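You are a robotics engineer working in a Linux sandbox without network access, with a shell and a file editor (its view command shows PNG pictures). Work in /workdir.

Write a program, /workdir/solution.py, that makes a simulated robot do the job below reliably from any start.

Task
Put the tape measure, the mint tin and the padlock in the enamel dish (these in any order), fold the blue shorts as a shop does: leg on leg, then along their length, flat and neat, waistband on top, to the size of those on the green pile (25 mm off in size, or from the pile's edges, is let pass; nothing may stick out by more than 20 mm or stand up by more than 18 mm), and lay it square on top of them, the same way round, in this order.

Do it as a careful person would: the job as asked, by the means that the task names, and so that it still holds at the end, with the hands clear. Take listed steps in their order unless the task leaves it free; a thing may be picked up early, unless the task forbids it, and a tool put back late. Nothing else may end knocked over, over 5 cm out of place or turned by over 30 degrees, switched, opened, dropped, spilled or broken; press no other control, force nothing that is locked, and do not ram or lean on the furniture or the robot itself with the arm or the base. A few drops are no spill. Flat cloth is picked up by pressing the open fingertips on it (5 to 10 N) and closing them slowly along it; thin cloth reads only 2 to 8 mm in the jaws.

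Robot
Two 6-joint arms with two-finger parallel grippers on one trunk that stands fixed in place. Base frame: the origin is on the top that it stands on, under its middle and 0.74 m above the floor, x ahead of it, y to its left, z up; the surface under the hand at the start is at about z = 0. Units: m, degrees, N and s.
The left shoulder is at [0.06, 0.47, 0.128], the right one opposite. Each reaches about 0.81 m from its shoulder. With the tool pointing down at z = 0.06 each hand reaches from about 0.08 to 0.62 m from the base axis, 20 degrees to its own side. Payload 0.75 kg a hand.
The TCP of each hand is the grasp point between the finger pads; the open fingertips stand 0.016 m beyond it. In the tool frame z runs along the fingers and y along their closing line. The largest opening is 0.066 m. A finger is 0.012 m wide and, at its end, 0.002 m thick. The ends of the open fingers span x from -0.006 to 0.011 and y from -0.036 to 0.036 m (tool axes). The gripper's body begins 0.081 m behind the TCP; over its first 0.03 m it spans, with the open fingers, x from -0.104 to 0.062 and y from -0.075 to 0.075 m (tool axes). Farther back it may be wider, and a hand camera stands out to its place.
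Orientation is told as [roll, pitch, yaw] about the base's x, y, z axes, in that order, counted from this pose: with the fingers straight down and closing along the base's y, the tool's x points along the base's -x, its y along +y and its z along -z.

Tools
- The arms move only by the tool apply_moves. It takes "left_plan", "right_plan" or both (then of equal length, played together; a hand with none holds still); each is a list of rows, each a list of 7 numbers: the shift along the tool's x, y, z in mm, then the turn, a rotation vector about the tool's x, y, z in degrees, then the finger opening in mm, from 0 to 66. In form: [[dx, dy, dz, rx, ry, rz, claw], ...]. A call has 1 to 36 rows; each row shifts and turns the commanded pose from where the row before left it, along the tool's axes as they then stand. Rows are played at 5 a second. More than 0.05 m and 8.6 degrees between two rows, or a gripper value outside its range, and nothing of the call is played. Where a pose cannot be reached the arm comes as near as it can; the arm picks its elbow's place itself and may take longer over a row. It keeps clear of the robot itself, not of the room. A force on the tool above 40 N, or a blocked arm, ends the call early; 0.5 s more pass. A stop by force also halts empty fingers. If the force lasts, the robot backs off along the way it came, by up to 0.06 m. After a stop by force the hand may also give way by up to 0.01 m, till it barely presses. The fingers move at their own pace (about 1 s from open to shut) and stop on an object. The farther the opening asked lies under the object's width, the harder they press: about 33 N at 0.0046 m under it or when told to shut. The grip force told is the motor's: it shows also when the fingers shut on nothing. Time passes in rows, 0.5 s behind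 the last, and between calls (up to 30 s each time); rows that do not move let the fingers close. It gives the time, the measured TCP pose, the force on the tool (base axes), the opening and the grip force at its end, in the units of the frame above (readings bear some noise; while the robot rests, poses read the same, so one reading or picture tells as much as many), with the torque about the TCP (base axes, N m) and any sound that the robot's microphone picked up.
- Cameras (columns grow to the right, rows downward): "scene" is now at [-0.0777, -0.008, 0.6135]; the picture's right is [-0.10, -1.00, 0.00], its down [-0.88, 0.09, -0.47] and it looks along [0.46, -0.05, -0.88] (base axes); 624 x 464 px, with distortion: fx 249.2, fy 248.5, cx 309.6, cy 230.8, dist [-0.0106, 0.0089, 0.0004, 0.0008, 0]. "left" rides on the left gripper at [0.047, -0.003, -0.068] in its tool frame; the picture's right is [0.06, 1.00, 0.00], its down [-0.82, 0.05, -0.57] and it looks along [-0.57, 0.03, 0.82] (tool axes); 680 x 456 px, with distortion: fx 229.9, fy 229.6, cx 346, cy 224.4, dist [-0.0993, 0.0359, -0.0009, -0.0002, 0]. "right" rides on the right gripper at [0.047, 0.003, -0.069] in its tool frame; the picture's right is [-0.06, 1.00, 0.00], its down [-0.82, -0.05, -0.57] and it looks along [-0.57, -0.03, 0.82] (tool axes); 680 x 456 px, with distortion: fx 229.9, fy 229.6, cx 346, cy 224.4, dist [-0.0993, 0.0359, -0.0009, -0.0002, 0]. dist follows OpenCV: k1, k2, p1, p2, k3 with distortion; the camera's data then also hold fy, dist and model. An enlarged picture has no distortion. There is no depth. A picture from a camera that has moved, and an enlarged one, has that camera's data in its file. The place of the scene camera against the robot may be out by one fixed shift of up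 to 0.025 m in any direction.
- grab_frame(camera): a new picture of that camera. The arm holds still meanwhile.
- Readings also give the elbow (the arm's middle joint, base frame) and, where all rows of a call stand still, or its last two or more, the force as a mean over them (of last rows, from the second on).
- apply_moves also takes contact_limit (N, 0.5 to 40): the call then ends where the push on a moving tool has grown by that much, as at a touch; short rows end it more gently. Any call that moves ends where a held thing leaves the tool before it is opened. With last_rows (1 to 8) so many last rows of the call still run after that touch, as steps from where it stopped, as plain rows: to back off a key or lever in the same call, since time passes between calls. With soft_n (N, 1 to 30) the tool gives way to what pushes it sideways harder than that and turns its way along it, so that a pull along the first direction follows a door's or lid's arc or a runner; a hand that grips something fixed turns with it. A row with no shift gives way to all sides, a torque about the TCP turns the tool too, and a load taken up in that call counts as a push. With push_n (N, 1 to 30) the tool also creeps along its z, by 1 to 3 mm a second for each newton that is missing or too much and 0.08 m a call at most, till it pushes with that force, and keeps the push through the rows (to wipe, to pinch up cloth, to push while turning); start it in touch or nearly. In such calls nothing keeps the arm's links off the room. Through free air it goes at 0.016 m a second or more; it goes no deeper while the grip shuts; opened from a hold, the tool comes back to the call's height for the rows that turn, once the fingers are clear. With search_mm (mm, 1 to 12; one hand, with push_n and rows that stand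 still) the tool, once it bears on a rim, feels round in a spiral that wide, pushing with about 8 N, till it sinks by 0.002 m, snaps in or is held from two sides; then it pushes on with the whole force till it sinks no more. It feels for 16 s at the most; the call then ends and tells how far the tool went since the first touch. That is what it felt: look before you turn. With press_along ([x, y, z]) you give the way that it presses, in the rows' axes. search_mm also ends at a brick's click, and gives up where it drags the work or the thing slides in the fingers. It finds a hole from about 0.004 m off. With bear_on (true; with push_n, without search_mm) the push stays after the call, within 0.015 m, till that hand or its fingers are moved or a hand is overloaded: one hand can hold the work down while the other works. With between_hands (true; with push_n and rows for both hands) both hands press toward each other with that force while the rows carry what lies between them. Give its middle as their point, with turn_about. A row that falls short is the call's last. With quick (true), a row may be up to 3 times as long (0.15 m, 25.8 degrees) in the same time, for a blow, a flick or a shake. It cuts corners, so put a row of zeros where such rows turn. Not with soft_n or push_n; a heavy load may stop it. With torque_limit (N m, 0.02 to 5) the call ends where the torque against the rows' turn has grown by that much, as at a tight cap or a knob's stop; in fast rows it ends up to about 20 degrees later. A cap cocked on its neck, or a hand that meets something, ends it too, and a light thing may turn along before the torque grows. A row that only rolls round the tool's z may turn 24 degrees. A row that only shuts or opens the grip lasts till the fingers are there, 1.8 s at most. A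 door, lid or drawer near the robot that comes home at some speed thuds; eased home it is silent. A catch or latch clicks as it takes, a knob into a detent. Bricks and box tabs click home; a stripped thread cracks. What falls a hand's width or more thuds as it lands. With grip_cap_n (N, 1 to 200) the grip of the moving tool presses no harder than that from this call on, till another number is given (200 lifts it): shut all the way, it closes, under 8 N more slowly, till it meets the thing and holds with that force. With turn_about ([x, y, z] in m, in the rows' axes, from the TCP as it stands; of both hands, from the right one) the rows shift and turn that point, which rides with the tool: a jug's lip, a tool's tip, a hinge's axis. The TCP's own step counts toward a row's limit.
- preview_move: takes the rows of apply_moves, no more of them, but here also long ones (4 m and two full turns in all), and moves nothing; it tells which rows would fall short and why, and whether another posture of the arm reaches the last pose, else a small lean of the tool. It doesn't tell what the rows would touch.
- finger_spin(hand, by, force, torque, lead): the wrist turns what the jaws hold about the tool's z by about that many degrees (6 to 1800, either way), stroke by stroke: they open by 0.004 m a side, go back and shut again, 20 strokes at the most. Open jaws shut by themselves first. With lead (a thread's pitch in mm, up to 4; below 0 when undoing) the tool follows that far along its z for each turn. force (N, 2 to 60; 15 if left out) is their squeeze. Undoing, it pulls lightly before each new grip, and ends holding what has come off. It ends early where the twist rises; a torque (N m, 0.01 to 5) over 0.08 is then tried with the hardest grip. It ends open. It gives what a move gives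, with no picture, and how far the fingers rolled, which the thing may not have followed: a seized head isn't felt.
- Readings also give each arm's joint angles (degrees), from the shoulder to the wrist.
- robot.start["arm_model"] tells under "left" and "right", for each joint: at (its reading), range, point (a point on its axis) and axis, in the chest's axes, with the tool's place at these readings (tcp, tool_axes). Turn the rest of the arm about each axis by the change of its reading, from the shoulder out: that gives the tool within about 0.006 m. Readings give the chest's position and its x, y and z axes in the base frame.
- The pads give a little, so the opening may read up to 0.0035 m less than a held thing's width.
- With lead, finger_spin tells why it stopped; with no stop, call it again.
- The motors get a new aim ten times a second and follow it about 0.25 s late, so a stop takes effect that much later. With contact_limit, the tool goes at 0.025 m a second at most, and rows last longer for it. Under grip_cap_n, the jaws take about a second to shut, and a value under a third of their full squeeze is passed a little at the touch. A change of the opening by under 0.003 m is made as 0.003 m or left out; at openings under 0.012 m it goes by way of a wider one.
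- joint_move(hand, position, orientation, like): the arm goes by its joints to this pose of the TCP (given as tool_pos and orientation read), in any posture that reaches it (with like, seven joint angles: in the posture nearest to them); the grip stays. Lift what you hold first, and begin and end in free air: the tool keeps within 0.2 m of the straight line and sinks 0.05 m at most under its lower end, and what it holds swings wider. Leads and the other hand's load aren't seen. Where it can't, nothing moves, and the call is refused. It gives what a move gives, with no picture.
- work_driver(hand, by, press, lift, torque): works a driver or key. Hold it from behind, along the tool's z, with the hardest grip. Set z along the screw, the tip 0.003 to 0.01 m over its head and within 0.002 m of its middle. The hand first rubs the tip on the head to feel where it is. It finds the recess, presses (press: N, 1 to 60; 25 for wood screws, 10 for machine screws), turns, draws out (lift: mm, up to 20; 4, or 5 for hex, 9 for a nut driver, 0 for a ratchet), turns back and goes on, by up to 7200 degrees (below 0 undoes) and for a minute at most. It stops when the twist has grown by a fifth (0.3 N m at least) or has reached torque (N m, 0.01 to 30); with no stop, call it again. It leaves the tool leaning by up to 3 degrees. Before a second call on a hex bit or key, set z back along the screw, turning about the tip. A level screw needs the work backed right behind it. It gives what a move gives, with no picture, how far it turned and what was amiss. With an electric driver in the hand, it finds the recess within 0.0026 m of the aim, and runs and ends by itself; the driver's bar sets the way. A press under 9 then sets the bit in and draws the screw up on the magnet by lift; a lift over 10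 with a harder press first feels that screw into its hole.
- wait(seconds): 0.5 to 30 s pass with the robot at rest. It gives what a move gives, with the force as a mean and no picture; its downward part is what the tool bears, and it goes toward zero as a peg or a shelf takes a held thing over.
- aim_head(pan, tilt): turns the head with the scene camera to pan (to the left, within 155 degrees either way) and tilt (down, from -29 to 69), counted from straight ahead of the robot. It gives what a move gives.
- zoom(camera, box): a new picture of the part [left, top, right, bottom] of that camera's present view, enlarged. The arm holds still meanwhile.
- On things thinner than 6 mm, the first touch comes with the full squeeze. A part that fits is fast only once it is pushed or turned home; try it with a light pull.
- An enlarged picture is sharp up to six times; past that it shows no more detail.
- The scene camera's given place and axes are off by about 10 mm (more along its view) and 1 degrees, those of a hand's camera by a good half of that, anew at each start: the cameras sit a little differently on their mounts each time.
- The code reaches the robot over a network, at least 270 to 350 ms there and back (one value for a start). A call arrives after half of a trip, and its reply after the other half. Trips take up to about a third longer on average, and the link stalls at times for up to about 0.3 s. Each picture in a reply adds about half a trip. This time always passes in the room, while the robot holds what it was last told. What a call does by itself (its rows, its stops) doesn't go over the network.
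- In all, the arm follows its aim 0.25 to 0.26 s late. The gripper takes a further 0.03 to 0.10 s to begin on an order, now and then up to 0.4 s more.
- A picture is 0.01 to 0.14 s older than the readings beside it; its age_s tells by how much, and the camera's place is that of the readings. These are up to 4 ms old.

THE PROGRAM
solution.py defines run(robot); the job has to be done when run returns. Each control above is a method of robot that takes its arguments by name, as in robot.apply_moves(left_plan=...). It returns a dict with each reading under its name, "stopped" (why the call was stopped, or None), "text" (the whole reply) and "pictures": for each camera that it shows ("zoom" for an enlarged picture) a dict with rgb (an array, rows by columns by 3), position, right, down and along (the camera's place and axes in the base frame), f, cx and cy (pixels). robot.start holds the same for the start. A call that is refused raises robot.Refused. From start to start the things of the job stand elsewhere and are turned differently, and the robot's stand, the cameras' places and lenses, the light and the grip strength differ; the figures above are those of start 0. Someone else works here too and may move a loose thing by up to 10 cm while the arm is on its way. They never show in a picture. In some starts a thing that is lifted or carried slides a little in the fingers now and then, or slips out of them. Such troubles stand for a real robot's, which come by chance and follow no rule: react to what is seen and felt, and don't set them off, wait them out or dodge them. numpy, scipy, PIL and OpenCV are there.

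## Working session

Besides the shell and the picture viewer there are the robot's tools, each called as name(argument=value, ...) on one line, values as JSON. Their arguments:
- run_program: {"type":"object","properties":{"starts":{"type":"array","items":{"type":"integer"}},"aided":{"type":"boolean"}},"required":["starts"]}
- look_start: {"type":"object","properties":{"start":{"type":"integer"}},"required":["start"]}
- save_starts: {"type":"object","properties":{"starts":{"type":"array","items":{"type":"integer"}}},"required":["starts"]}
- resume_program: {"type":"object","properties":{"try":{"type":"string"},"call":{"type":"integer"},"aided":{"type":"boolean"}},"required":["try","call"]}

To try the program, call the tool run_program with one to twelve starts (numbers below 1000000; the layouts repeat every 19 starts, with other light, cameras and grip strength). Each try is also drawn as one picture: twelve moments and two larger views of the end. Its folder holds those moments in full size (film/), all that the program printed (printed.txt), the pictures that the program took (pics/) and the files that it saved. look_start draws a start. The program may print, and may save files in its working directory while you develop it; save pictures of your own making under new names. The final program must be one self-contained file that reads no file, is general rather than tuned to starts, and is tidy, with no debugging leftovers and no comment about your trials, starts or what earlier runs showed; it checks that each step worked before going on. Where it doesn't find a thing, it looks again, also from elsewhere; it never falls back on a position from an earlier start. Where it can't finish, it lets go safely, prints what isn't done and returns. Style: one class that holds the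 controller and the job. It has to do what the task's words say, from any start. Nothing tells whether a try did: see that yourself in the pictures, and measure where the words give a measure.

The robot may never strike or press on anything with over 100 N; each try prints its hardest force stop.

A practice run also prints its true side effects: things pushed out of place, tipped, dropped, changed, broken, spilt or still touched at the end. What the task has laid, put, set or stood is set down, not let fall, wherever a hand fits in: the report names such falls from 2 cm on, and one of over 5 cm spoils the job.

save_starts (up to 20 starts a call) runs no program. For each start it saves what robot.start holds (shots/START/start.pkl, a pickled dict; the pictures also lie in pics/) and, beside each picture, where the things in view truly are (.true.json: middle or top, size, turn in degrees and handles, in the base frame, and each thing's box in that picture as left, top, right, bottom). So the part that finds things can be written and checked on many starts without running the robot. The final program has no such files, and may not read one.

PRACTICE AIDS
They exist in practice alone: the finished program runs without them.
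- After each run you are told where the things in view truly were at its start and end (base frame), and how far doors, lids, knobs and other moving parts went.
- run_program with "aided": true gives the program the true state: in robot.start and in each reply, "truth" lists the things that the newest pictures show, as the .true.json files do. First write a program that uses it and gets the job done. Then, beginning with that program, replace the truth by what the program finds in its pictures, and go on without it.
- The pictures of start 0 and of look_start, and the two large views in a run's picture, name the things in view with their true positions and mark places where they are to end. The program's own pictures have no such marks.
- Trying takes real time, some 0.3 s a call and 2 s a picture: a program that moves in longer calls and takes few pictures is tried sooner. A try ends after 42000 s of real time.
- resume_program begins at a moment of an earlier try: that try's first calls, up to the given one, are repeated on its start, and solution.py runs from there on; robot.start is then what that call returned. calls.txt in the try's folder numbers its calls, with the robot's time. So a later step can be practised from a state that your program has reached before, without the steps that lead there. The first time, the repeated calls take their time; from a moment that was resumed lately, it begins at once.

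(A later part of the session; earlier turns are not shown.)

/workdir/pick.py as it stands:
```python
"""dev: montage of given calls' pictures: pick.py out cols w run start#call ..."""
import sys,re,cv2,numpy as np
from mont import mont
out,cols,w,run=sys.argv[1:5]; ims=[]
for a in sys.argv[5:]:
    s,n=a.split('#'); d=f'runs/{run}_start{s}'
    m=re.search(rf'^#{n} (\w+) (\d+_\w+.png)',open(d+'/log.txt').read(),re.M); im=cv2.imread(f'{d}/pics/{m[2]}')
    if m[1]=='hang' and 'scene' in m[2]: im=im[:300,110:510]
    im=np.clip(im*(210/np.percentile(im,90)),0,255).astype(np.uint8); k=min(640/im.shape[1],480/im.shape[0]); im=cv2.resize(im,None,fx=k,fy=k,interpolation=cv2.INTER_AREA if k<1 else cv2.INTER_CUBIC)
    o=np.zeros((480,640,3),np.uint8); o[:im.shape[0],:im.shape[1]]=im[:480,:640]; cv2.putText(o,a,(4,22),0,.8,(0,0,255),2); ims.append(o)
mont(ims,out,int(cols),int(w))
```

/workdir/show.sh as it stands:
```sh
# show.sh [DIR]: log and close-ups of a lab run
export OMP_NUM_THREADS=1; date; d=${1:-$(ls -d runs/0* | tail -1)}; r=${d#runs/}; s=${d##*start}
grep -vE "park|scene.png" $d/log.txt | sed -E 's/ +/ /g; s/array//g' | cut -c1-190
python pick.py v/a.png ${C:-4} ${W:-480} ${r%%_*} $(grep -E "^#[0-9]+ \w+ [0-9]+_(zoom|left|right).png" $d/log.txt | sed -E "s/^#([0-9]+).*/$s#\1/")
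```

```bash
cd /workdir; for d in runs/026*; do echo $d; grep -E "TRUE|GOAL|seen|Error|push_pile l.*[a-z]{4} " $d/log.txt | sed -E 's/ +/ /g; s/(\.[0-9]{3})[0-9]+/\1/g' | cut -c1-150; done; grep push_pile runs/026_start5/log.txt
```

```text
runs/026_start0
TRUE [([0.416, 0.495, 0.024], 17.0), ([0.422, 0.498, 0.008], 15.0)] tip [0.221 0.659 0.219] -30.0
seen [0.408 0.493] 15.941
GOAL [0.408 0.58 ] 0
TRUE [([0.427, 0.575, 0.008], -7.0), ([0.42, 0.572, 0.024], -6.0)] tip [0.311 0.414 0.003] -88.762
seen [0.414 0.569] -8.383
GOAL [0.408 0.493] 15.941
TRUE [([0.417, 0.49, 0.008], 24.0), ([0.404, 0.497, 0.024], 25.0)] tip [0.283 0.631 0.002] 102.032
seen [0.397 0.493] 24.570
GOAL [0.408 0.493] 15.941
TRUE [([0.404, 0.497, 0.024], 26.0), ([0.418, 0.489, 0.008], 24.0), ([0.525, 1.12, 0.008], 5.0)] tip [0.446 0.678 0.002] 107.634
seen [0.397 0.493] 24.552
runs/026_start10
TRUE [([0.362, 0.445, 0.024], -20.0), ([0.361, 0.442, 0.008], -22.0)] tip [0.218 0.656 0.218] -30.0
seen [0.359 0.446] -21.484
GOAL [0.36 0.58] 0
TRUE [([0.38, 0.572, 0.024], 5.0), ([0.385, 0.581, 0.008], 2.0)] tip [0.448 0.406 0.003] -91.917
seen [0.379 0.570] 2.524
GOAL [0.359 0.446] -21.484
TRUE [([0.351, 0.455, 0.008], -28.0), ([0.356, 0.462, 0.024], -25.0)] tip [0.498 0.572 0.000] 68.694
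seen [0.355 0.459] -28.151
GOAL [0.359 0.446] -21.484
TRUE [([0.344, 0.445, 0.008], -20.0), ([0.345, 0.448, 0.024], -17.0)] tip [0.344 0.628 0.001] 64.820
seen [0.343 0.446] -20.447
runs/026_start18
TRUE [([0.328, 0.453, 0.024], 13.0), ([0.33, 0.459, 0.008], 10.0)] tip [0.219 0.657 0.219] -30.0
seen [0.326 0.447] 9.519
GOAL [0.36 0.58] 0
TRUE [([0.342, 0.584, 0.008], -5.0), ([0.336, 0.579, 0.024], -4.0)] tip [0.270 0.414 0.006 ] -89.710
seen [0.331 0.569] -4.657
GOAL [0.326 0.447] 9.519
TRUE [([0.331, 0.445, 0.008], 16.0), ([0.325, 0.449, 0.024], 17.0)] tip [0.257 0.604 0.003] 99.501
seen [0.321 0.439] 16.540
GOAL [0.326 0.447] 9.519
TRUE [([0.328, 0.458, 0.008], 10.0), ([0.327, 0.457, 0.024], 11.0)] tip [0.260 0.273 0.002] -76.942
seen [0.324 0.449] 9.258
runs/026_start4
TRUE [([0.396, 0.553, 0.024], -13.0), ([0.399, 0.554, 0.008], -15.0)] tip [0.218 0.657 0.218] -30.0
seen [0.390 0.551] -14.196
GOAL [0.390 0.421] -10
TRUE [([0.372, 0.44, 0.008], -3.0), ([0.365, 0.428, 0.024], -1.0)] tip [0.366 0.594 0.002] 80.250
seen [0.36 0.425] -2.661
GOAL [0.390 0.551] -14.196
TRUE [([0.389, 0.547, 0.008], -17.0), ([0.389, 0.55, 0.024], -16.0)] tip [0.294 0.404 0.004] -104.182
seen [0.385 0.546] -18.152
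GOAL [0.390 0.551] -14.196
TRUE [([0.39, 0.553, 0.024], -14.0), ([0.391, 0.551, 0.008], -16.0)] tip [0.434 0.368 0.003] -104.740
seen [0.384 0.550] -15.740
runs/026_start5
TRUE [([0.335, 0.604, 0.024], 8.0), ([0.34, 0.613, 0.008], 5.0)] tip [0.219 0.657 0.217] -30.0
seen [0.330 0.598] 6.363
GOAL [0.36 0.468] -10
TRUE [([0.343, 0.486, 0.008], -4.0), ([0.335, 0.475, 0.024], -1.0)] tip [0.400 0.629 0.001] 80.215
seen [0.330 0.472] -2.661
GOAL [0.330 0.598] 6.363
TRUE [([0.335, 0.598, 0.024], 8.0), ([0.339, 0.603, 0.008], 5.0)] tip [0.375 0.436 0.002] -83.476
seen [0.330 0.591] 6.493
GOAL [0.330 0.598] 6.363
TRUE [([0.339, 0.604, 0.008], 5.0), ([0.336, 0.6, 0.024], 7.0)] tip [0.317 0.431 0.004] -83.635
seen [0.331 0.593] 5.803
runs/026_start7
TRUE [([0.347, 0.385, 0.024], 7.0), ([0.352, 0.394, 0.008], 4.0)] tip [0.218 0.657 0.218] -30.0
seen [0.342 0.383] 5.803
GOAL [0.36 0.58] 0
TRUE [([0.349, 0.581, 0.024], 3.0), ([0.354, 0.589, 0.008], 1.0)] tip [0.32 0.413 0.003] -89.927
seen [0.346 0.577 ] 0.290
GOAL [0.342 0.383] 5.803
TRUE [([0.357, 0.387, 0.008], 13.0), ([0.351, 0.388, 0.024], 15.0)] tip [0.321 0.549 0.003 ] 95.749
seen [0.347 0.382 ] 13.718
GOAL [0.342 0.383] 5.803
TRUE [([0.355, 0.399, 0.008], 8.0), ([0.352, 0.396, 0.024], 10.0)] tip [0.263 0.213 0.001] -81.733
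seen [0.347 0.393] 8.267
#21 32.2|91 push_pile l p=[0.323 0.792 0.02 ] e=[-2. -3. -1.] F=[0.9, 1.2, 1.7] w=64.0 
#22 35.3|105 push_pile l p=[0.402 0.636 0.017] e=[-4.  3. -7.] F=[3.7, 3.4, 2.8] w=64.0 
#24 37.1|116 push_pile l p=[0.407 0.657 0.039] e=[-4. -6. -6.] F=[-4.2, -2.8, -0.5] w=64.0 
#28 46.2|146 push_pile l p=[0.348 0.276 0.018] e=[-3. -2. -3.] F=[0.2, -1.1, 2.0] w=64.0 
#29 49.3|188 push_pile l p=[0.377 0.431 0.017] e=[-1. -4. -6.] F=[2.4, -3.9, -1.2] w=64.0 
#31 51.1|196 push_pile l p=[0.378 0.408 0.033] e=[ -4.   4. -11.] F=[-0.8, 0.0, -2.3] w=64.0 
#35 59.5|217 push_pile l p=[0.32  0.394 0.023] e=[-4. -2.  2.] F=[0.5, -0.4, 1.7] w=64.0 
#36 61.3|223 push_pile l p=[0.318 0.426 0.02 ] e=[-3. -3. -4.] F=[1.5, -3.6, -0.3] w=64.0 
#38 63.1|234 push_pile l p=[0.318 0.404 0.037] e=[-6.  6. -8.] F=[0.3, 0.4, -2.8] w=64.0 
```

resume_program(try="018_start62", call=117, aided=true)

```text
start 62: the program ran to its end; ended at 274 s after 26 calls; force stops 0; side effects: line pairs was pushed out of place; line shorts is still touched; picture: runs/027_start62/film.png
truly, at the start (base frame, m): tape measure middle [0.393, -0.428, 0.01], turned -7.0 degrees; pocket dish top [0.26, -0.31, 0.004], turned 90.0 degrees; mint tin middle [0.418, -0.257, 0.009], turned 69.0 degrees; padlock middle [0.484, -0.143, 0.008], turned 164.0 degrees; blue shorts middle [0.337, 0.089, 0.029], its own corners (two of the hem, then the upper outer ends) [[0.417, 0.039, 0.008], [0.41, 0.156, 0.001], [0.26, 0.098, 0.002], [0.379, -0.001, 0.005]], the middle of its top edge [0.273, -0.007, 0.002], 20% lying open; folded green shorts middle [0.335, 0.604, 0.024], turned 98.0 degrees; folded green shorts middle [0.34, 0.613, 0.008], turned 95.0 degrees; enamel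 dish middle [0.26, -0.31, 0.013], turned 90.0 degrees
truly, at the end (base frame, m): tape measure middle [0.229, -0.283, 0.014], turned 90.0 degrees; pocket dish top [0.26, -0.31, 0.004], turned 90.0 degrees; mint tin middle [0.302, -0.308, 0.013], turned 87.0 degrees; padlock middle [0.232, -0.334, 0.012], turned 87.0 degrees; blue shorts middle [0.168, 0.33, 0.234], its own corners (two of the hem, then the upper outer ends) [[0.247, 0.49, 0.19], [0.189, 0.494, 0.203], [0.165, 0.346, 0.065], [0.111, 0.373, 0.106]], the middle of its top edge [0.112, 0.202, 0.095], 13% lying open; folded green shorts middle [0.337, 0.323, 0.024], turned 80.0 degrees; folded green shorts middle [0.343, 0.325, 0.008], turned 78.0 degrees
^^^^^^^^^^^^^^^^^^^^^^^^^^^^^^^^^^^^^^^^^^^^^^^^^^^^^^^^
  File "solution.py", line 5, in carry
    try: super().carry(*a,**k)
         ~~~~~~~~~~~~~^^^^^^^^
  File "/workdir/job.py", line 664, in carry
    raise Setback(self.reading["stopped"] or "an arm fell short")
job.Setback: an arm fell short
```

```bash
cd /workdir && sh show.sh | grep -v release
```

```text
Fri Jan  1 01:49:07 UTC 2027
#120 survey 153_zoom.png ([[0.572, 0.253, 0.031], [0.596, 0.349, 0.005], [0.122, 0.266, 0.01], [0.159, 0.3, 0.017]], [0.111, 0.127, 0.021], 0.46, 0.043)
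== fit (([0.1064, 0.1136]), -6.7748981898388845) 0.018054336512433045 0.9344640450921501
#121 227.9|29 pinch r p=[0.365 0.105 0.024] e=[-7. 3. 7.] F=[-4.3, -7.5, 12.5] w=36.0 
#122 230.0|80 pinch r p=[0.367 0.106 0.024] e=[-0. 1. 9.] F=[-3.0, -6.9, 8.4] w=6.8 
#123 234.6|188 carry r p=[ 0.387 -0.17 0.032] e=[ -3. -0. -13.] F=[3.8, 3.4, -0.9] w=4.7 
#124 carry 158_zoom.png ([[0.567, 0.016, 0.03], [0.58, 0.117, 0.004], [0.129, -0.023, 0.011], [0.161, 0.012, 0.017]], [0.137, -0.165, 0.021], 0.45, 0.044)
#125 236.2|235 settle r p=[ 0.386 -0.17 0.032] e=[ -6. -1. -12.] F=[-0.2, 0.9, -0.9] w=4.7 
#127 239.0|298 settle r p=[ 0.389 -0.208 0.031] e=[ -3. -2. -12.] F=[2.3, 2.0, -0.8] w=16.4 
#130 find_pile 164_zoom.png ([[0.567, 0.017, 0.03], [0.58, 0.117, 0.004], [0.129, -0.022, 0.01], [0.161, 0.012, 0.017]], [0.137, -0.165, 0.021], 0.46, 0.044)
#131 249.0|334 push_pile l p=[0.324 0.779 0.02 ] e=[-3. 0. -2.] F=[1.1, 1.5, 1.2] w=66.0 
#132 253.7|368 push_pile l p=[0.391 0.51 0.04 ] e=[-5. -3. -5.] F=[-3.0, -1.3, 0.2] w=66.0 
#135 find_pile 170_zoom.png ([[0.567, 0.017, 0.03], [0.58, 0.117, 0.004], [0.129, -0.022, 0.01], [0.161, 0.012, 0.017]], [0.137, -0.165, 0.021], 0.46, 0.044)
pile (([0.1662, 0.1952]), -11.432370055088398)
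#137 survey 172_zoom.png ([[0.567, 0.017, 0.03], [0.58, 0.117, 0.004], [0.129, -0.022, 0.01], [0.161, 0.012, 0.017]], [0.137, -0.165, 0.021], 0.46, 0.044)
== fit (([ 0.1272, -0.1779]), 0.09461609001463435) 0.019389286570459803 0.9345882549360285
#138 264.0|422 pinch l p=[0.41 0.09 0.019] e=[ 1. 3. -2.] F=[-1.2, 0.9, 12.1] w=50.2 
#138 264.0|422 pinch r p=[ 0.404 -0.168 0.018] e=[-1. -2. -3.] F=[0.2, 0.9, 1.7] w=39.7 
#139 266.4|508 pinch l p=[0.412 0.081 0.021] e=[4. 7. 0.] F=[-1.9, 4.4, 8.3] w=7.7 
#139 266.4|508 pinch r p=[ 0.408 -0.156 0.02 ] e=[ 3. -3. -1.] F=[-0.8, -3.6, 10.8] w=4.0 
#140 269.6|610 carry l p=[0.332 0.085 0.355] e=[ 0. -1. -7.] F=[-4.4, 4.4, -5.5] w=3.4 
#140 269.6|610 carry r p=[ 0.331 -0.159 0.346] e=[ 3. 1. -15.] F=[-0.4, 0.0, -3.0] w=3.7 
#141 carry 176_zoom.png ([[0.37, 0.125, 0.189], [0.314, 0.116, 0.201], [0.322, -0.041, 0.072], [0.264, -0.018, 0.108]], [0.293, -0.188, 0.106], 0.13, 0.36)
#142 273.6|761 carry l p=[0.202 0.452 0.356] e=[ 4. -7. 2.] F=[1.6, -0.8, 1.1] w=3.4 
#142 273.6|761 carry r p=[0.148 0.21 0.332] e=[ 0. 1. -23.] F=[-0.8, -6.9, -3.9] w=4.0 
#143 carry 179_zoom.png ([[0.253, 0.488, 0.191], [0.195, 0.494, 0.202], [0.169, 0.345, 0.066], [0.114, 0.372, 0.105]], [0.114, 0.202, 0.094], 0.13, 0.361)
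Traceback (most recent call last):
 File "solution.py", line 18, in run
 try: resume(Dev,robot,'018_start62',117).lab()
 ~~~~~~~~~~~~~~~~~~~~~~~~~~~~~~~~~~~~~~~^^
 File "solution.py", line 14, in lab
 else: s.fold_across(edge,place)
 ~~~~~~~~~~~~~^^^^^^^^^^^^
 File "/workdir/job.py", line 1045, in fold_across
 self.carry(over(landing, FOLD_AT + 0.015, high + 0.03), speed=0.16)
 ~~~~~~~~~~^^^^^^^^^^^^^^^^^^^^^^^^^^^^^^^^^^^^^^^^^^^^^^^^^^^^^^^^^
 File "solution.py", line 5, in carry
 try: super().carry(*a,**k)
 ~~~~~~~~~~~~~^^^^^^^^
 File "/workdir/job.py", line 664, in carry
 raise Setback(self.reading["stopped"] or "an arm fell short")
job.Setback: an arm fell short
```

View /workdir/v/a.png

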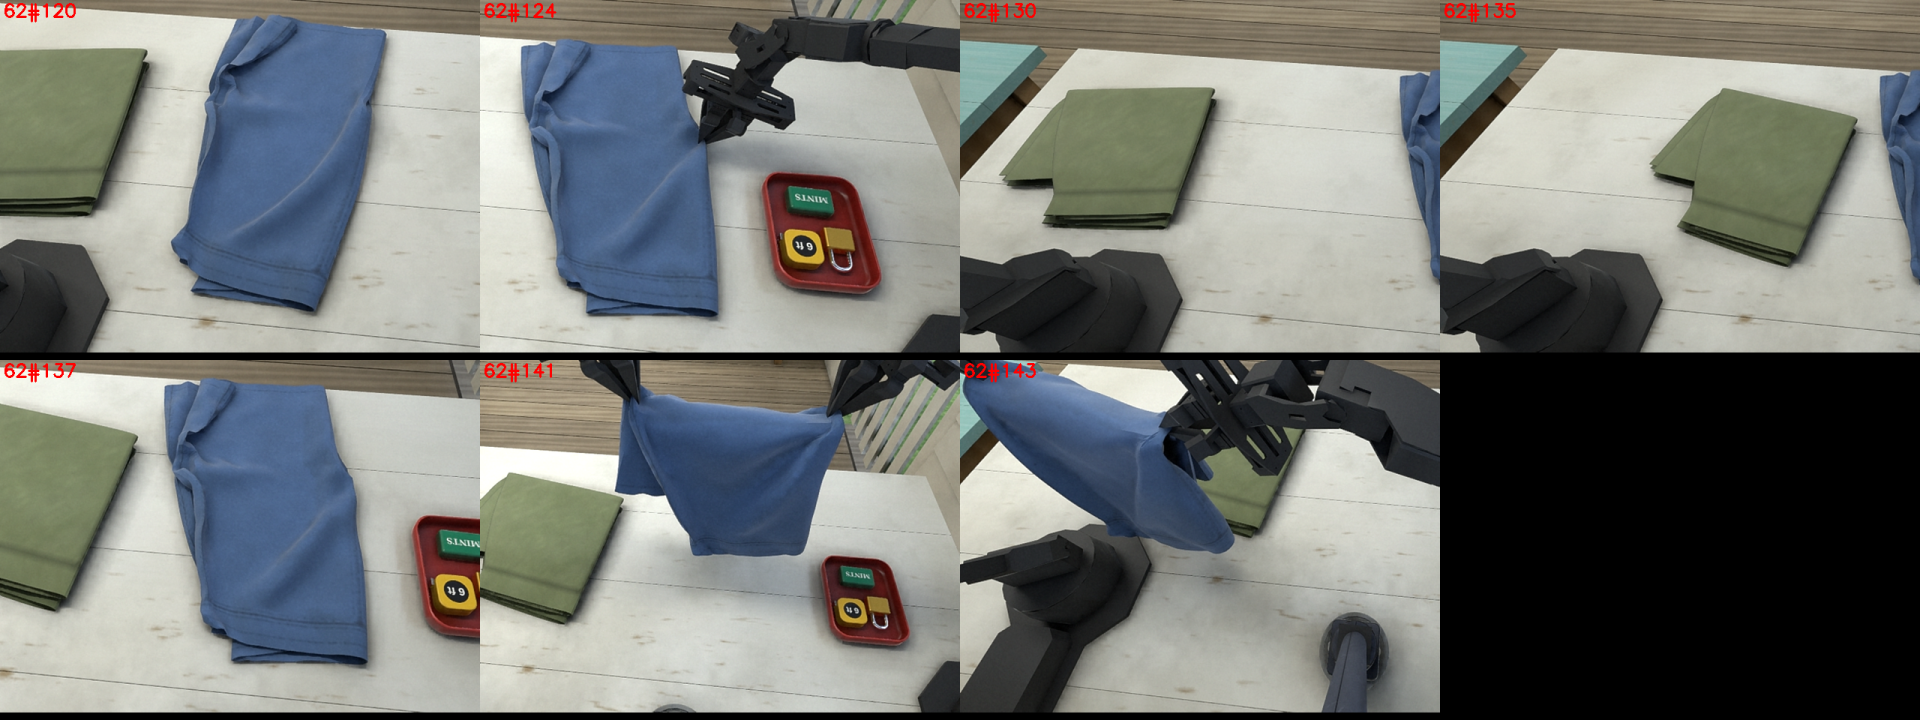

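```bash
cd /workdir && ls && wc -l src/*.py
```

```text
__pycache__
brief.sh
build.sh
cal1.py
dev.py
ed.py
film.py
job.py
lab1.py
lab2.py
lab3.py
lab4.py
lab5.py
lab6.py
lab7.py
lab8.py
lab9.py
layouts.json
lib0.py
mont.py
pick.py
pics
runs
shots
show.sh
sim
sol007.py
sol011.py
sol012.py
sol015.py
solution.py
src
src_011
src_015
src_024
start0
t_band.py
t_band2.py
t_corn.py
t_fric.py
t_grip.py
t_k.py
t_pinch.py
t_st.py
t_things.py
v
vw.py
  208 src/10_head.py
  223 src/20_ctrl.py
  160 src/30_things.py
  508 src/40_cloth.py
    3 src/90_run.py
 1102 total
```

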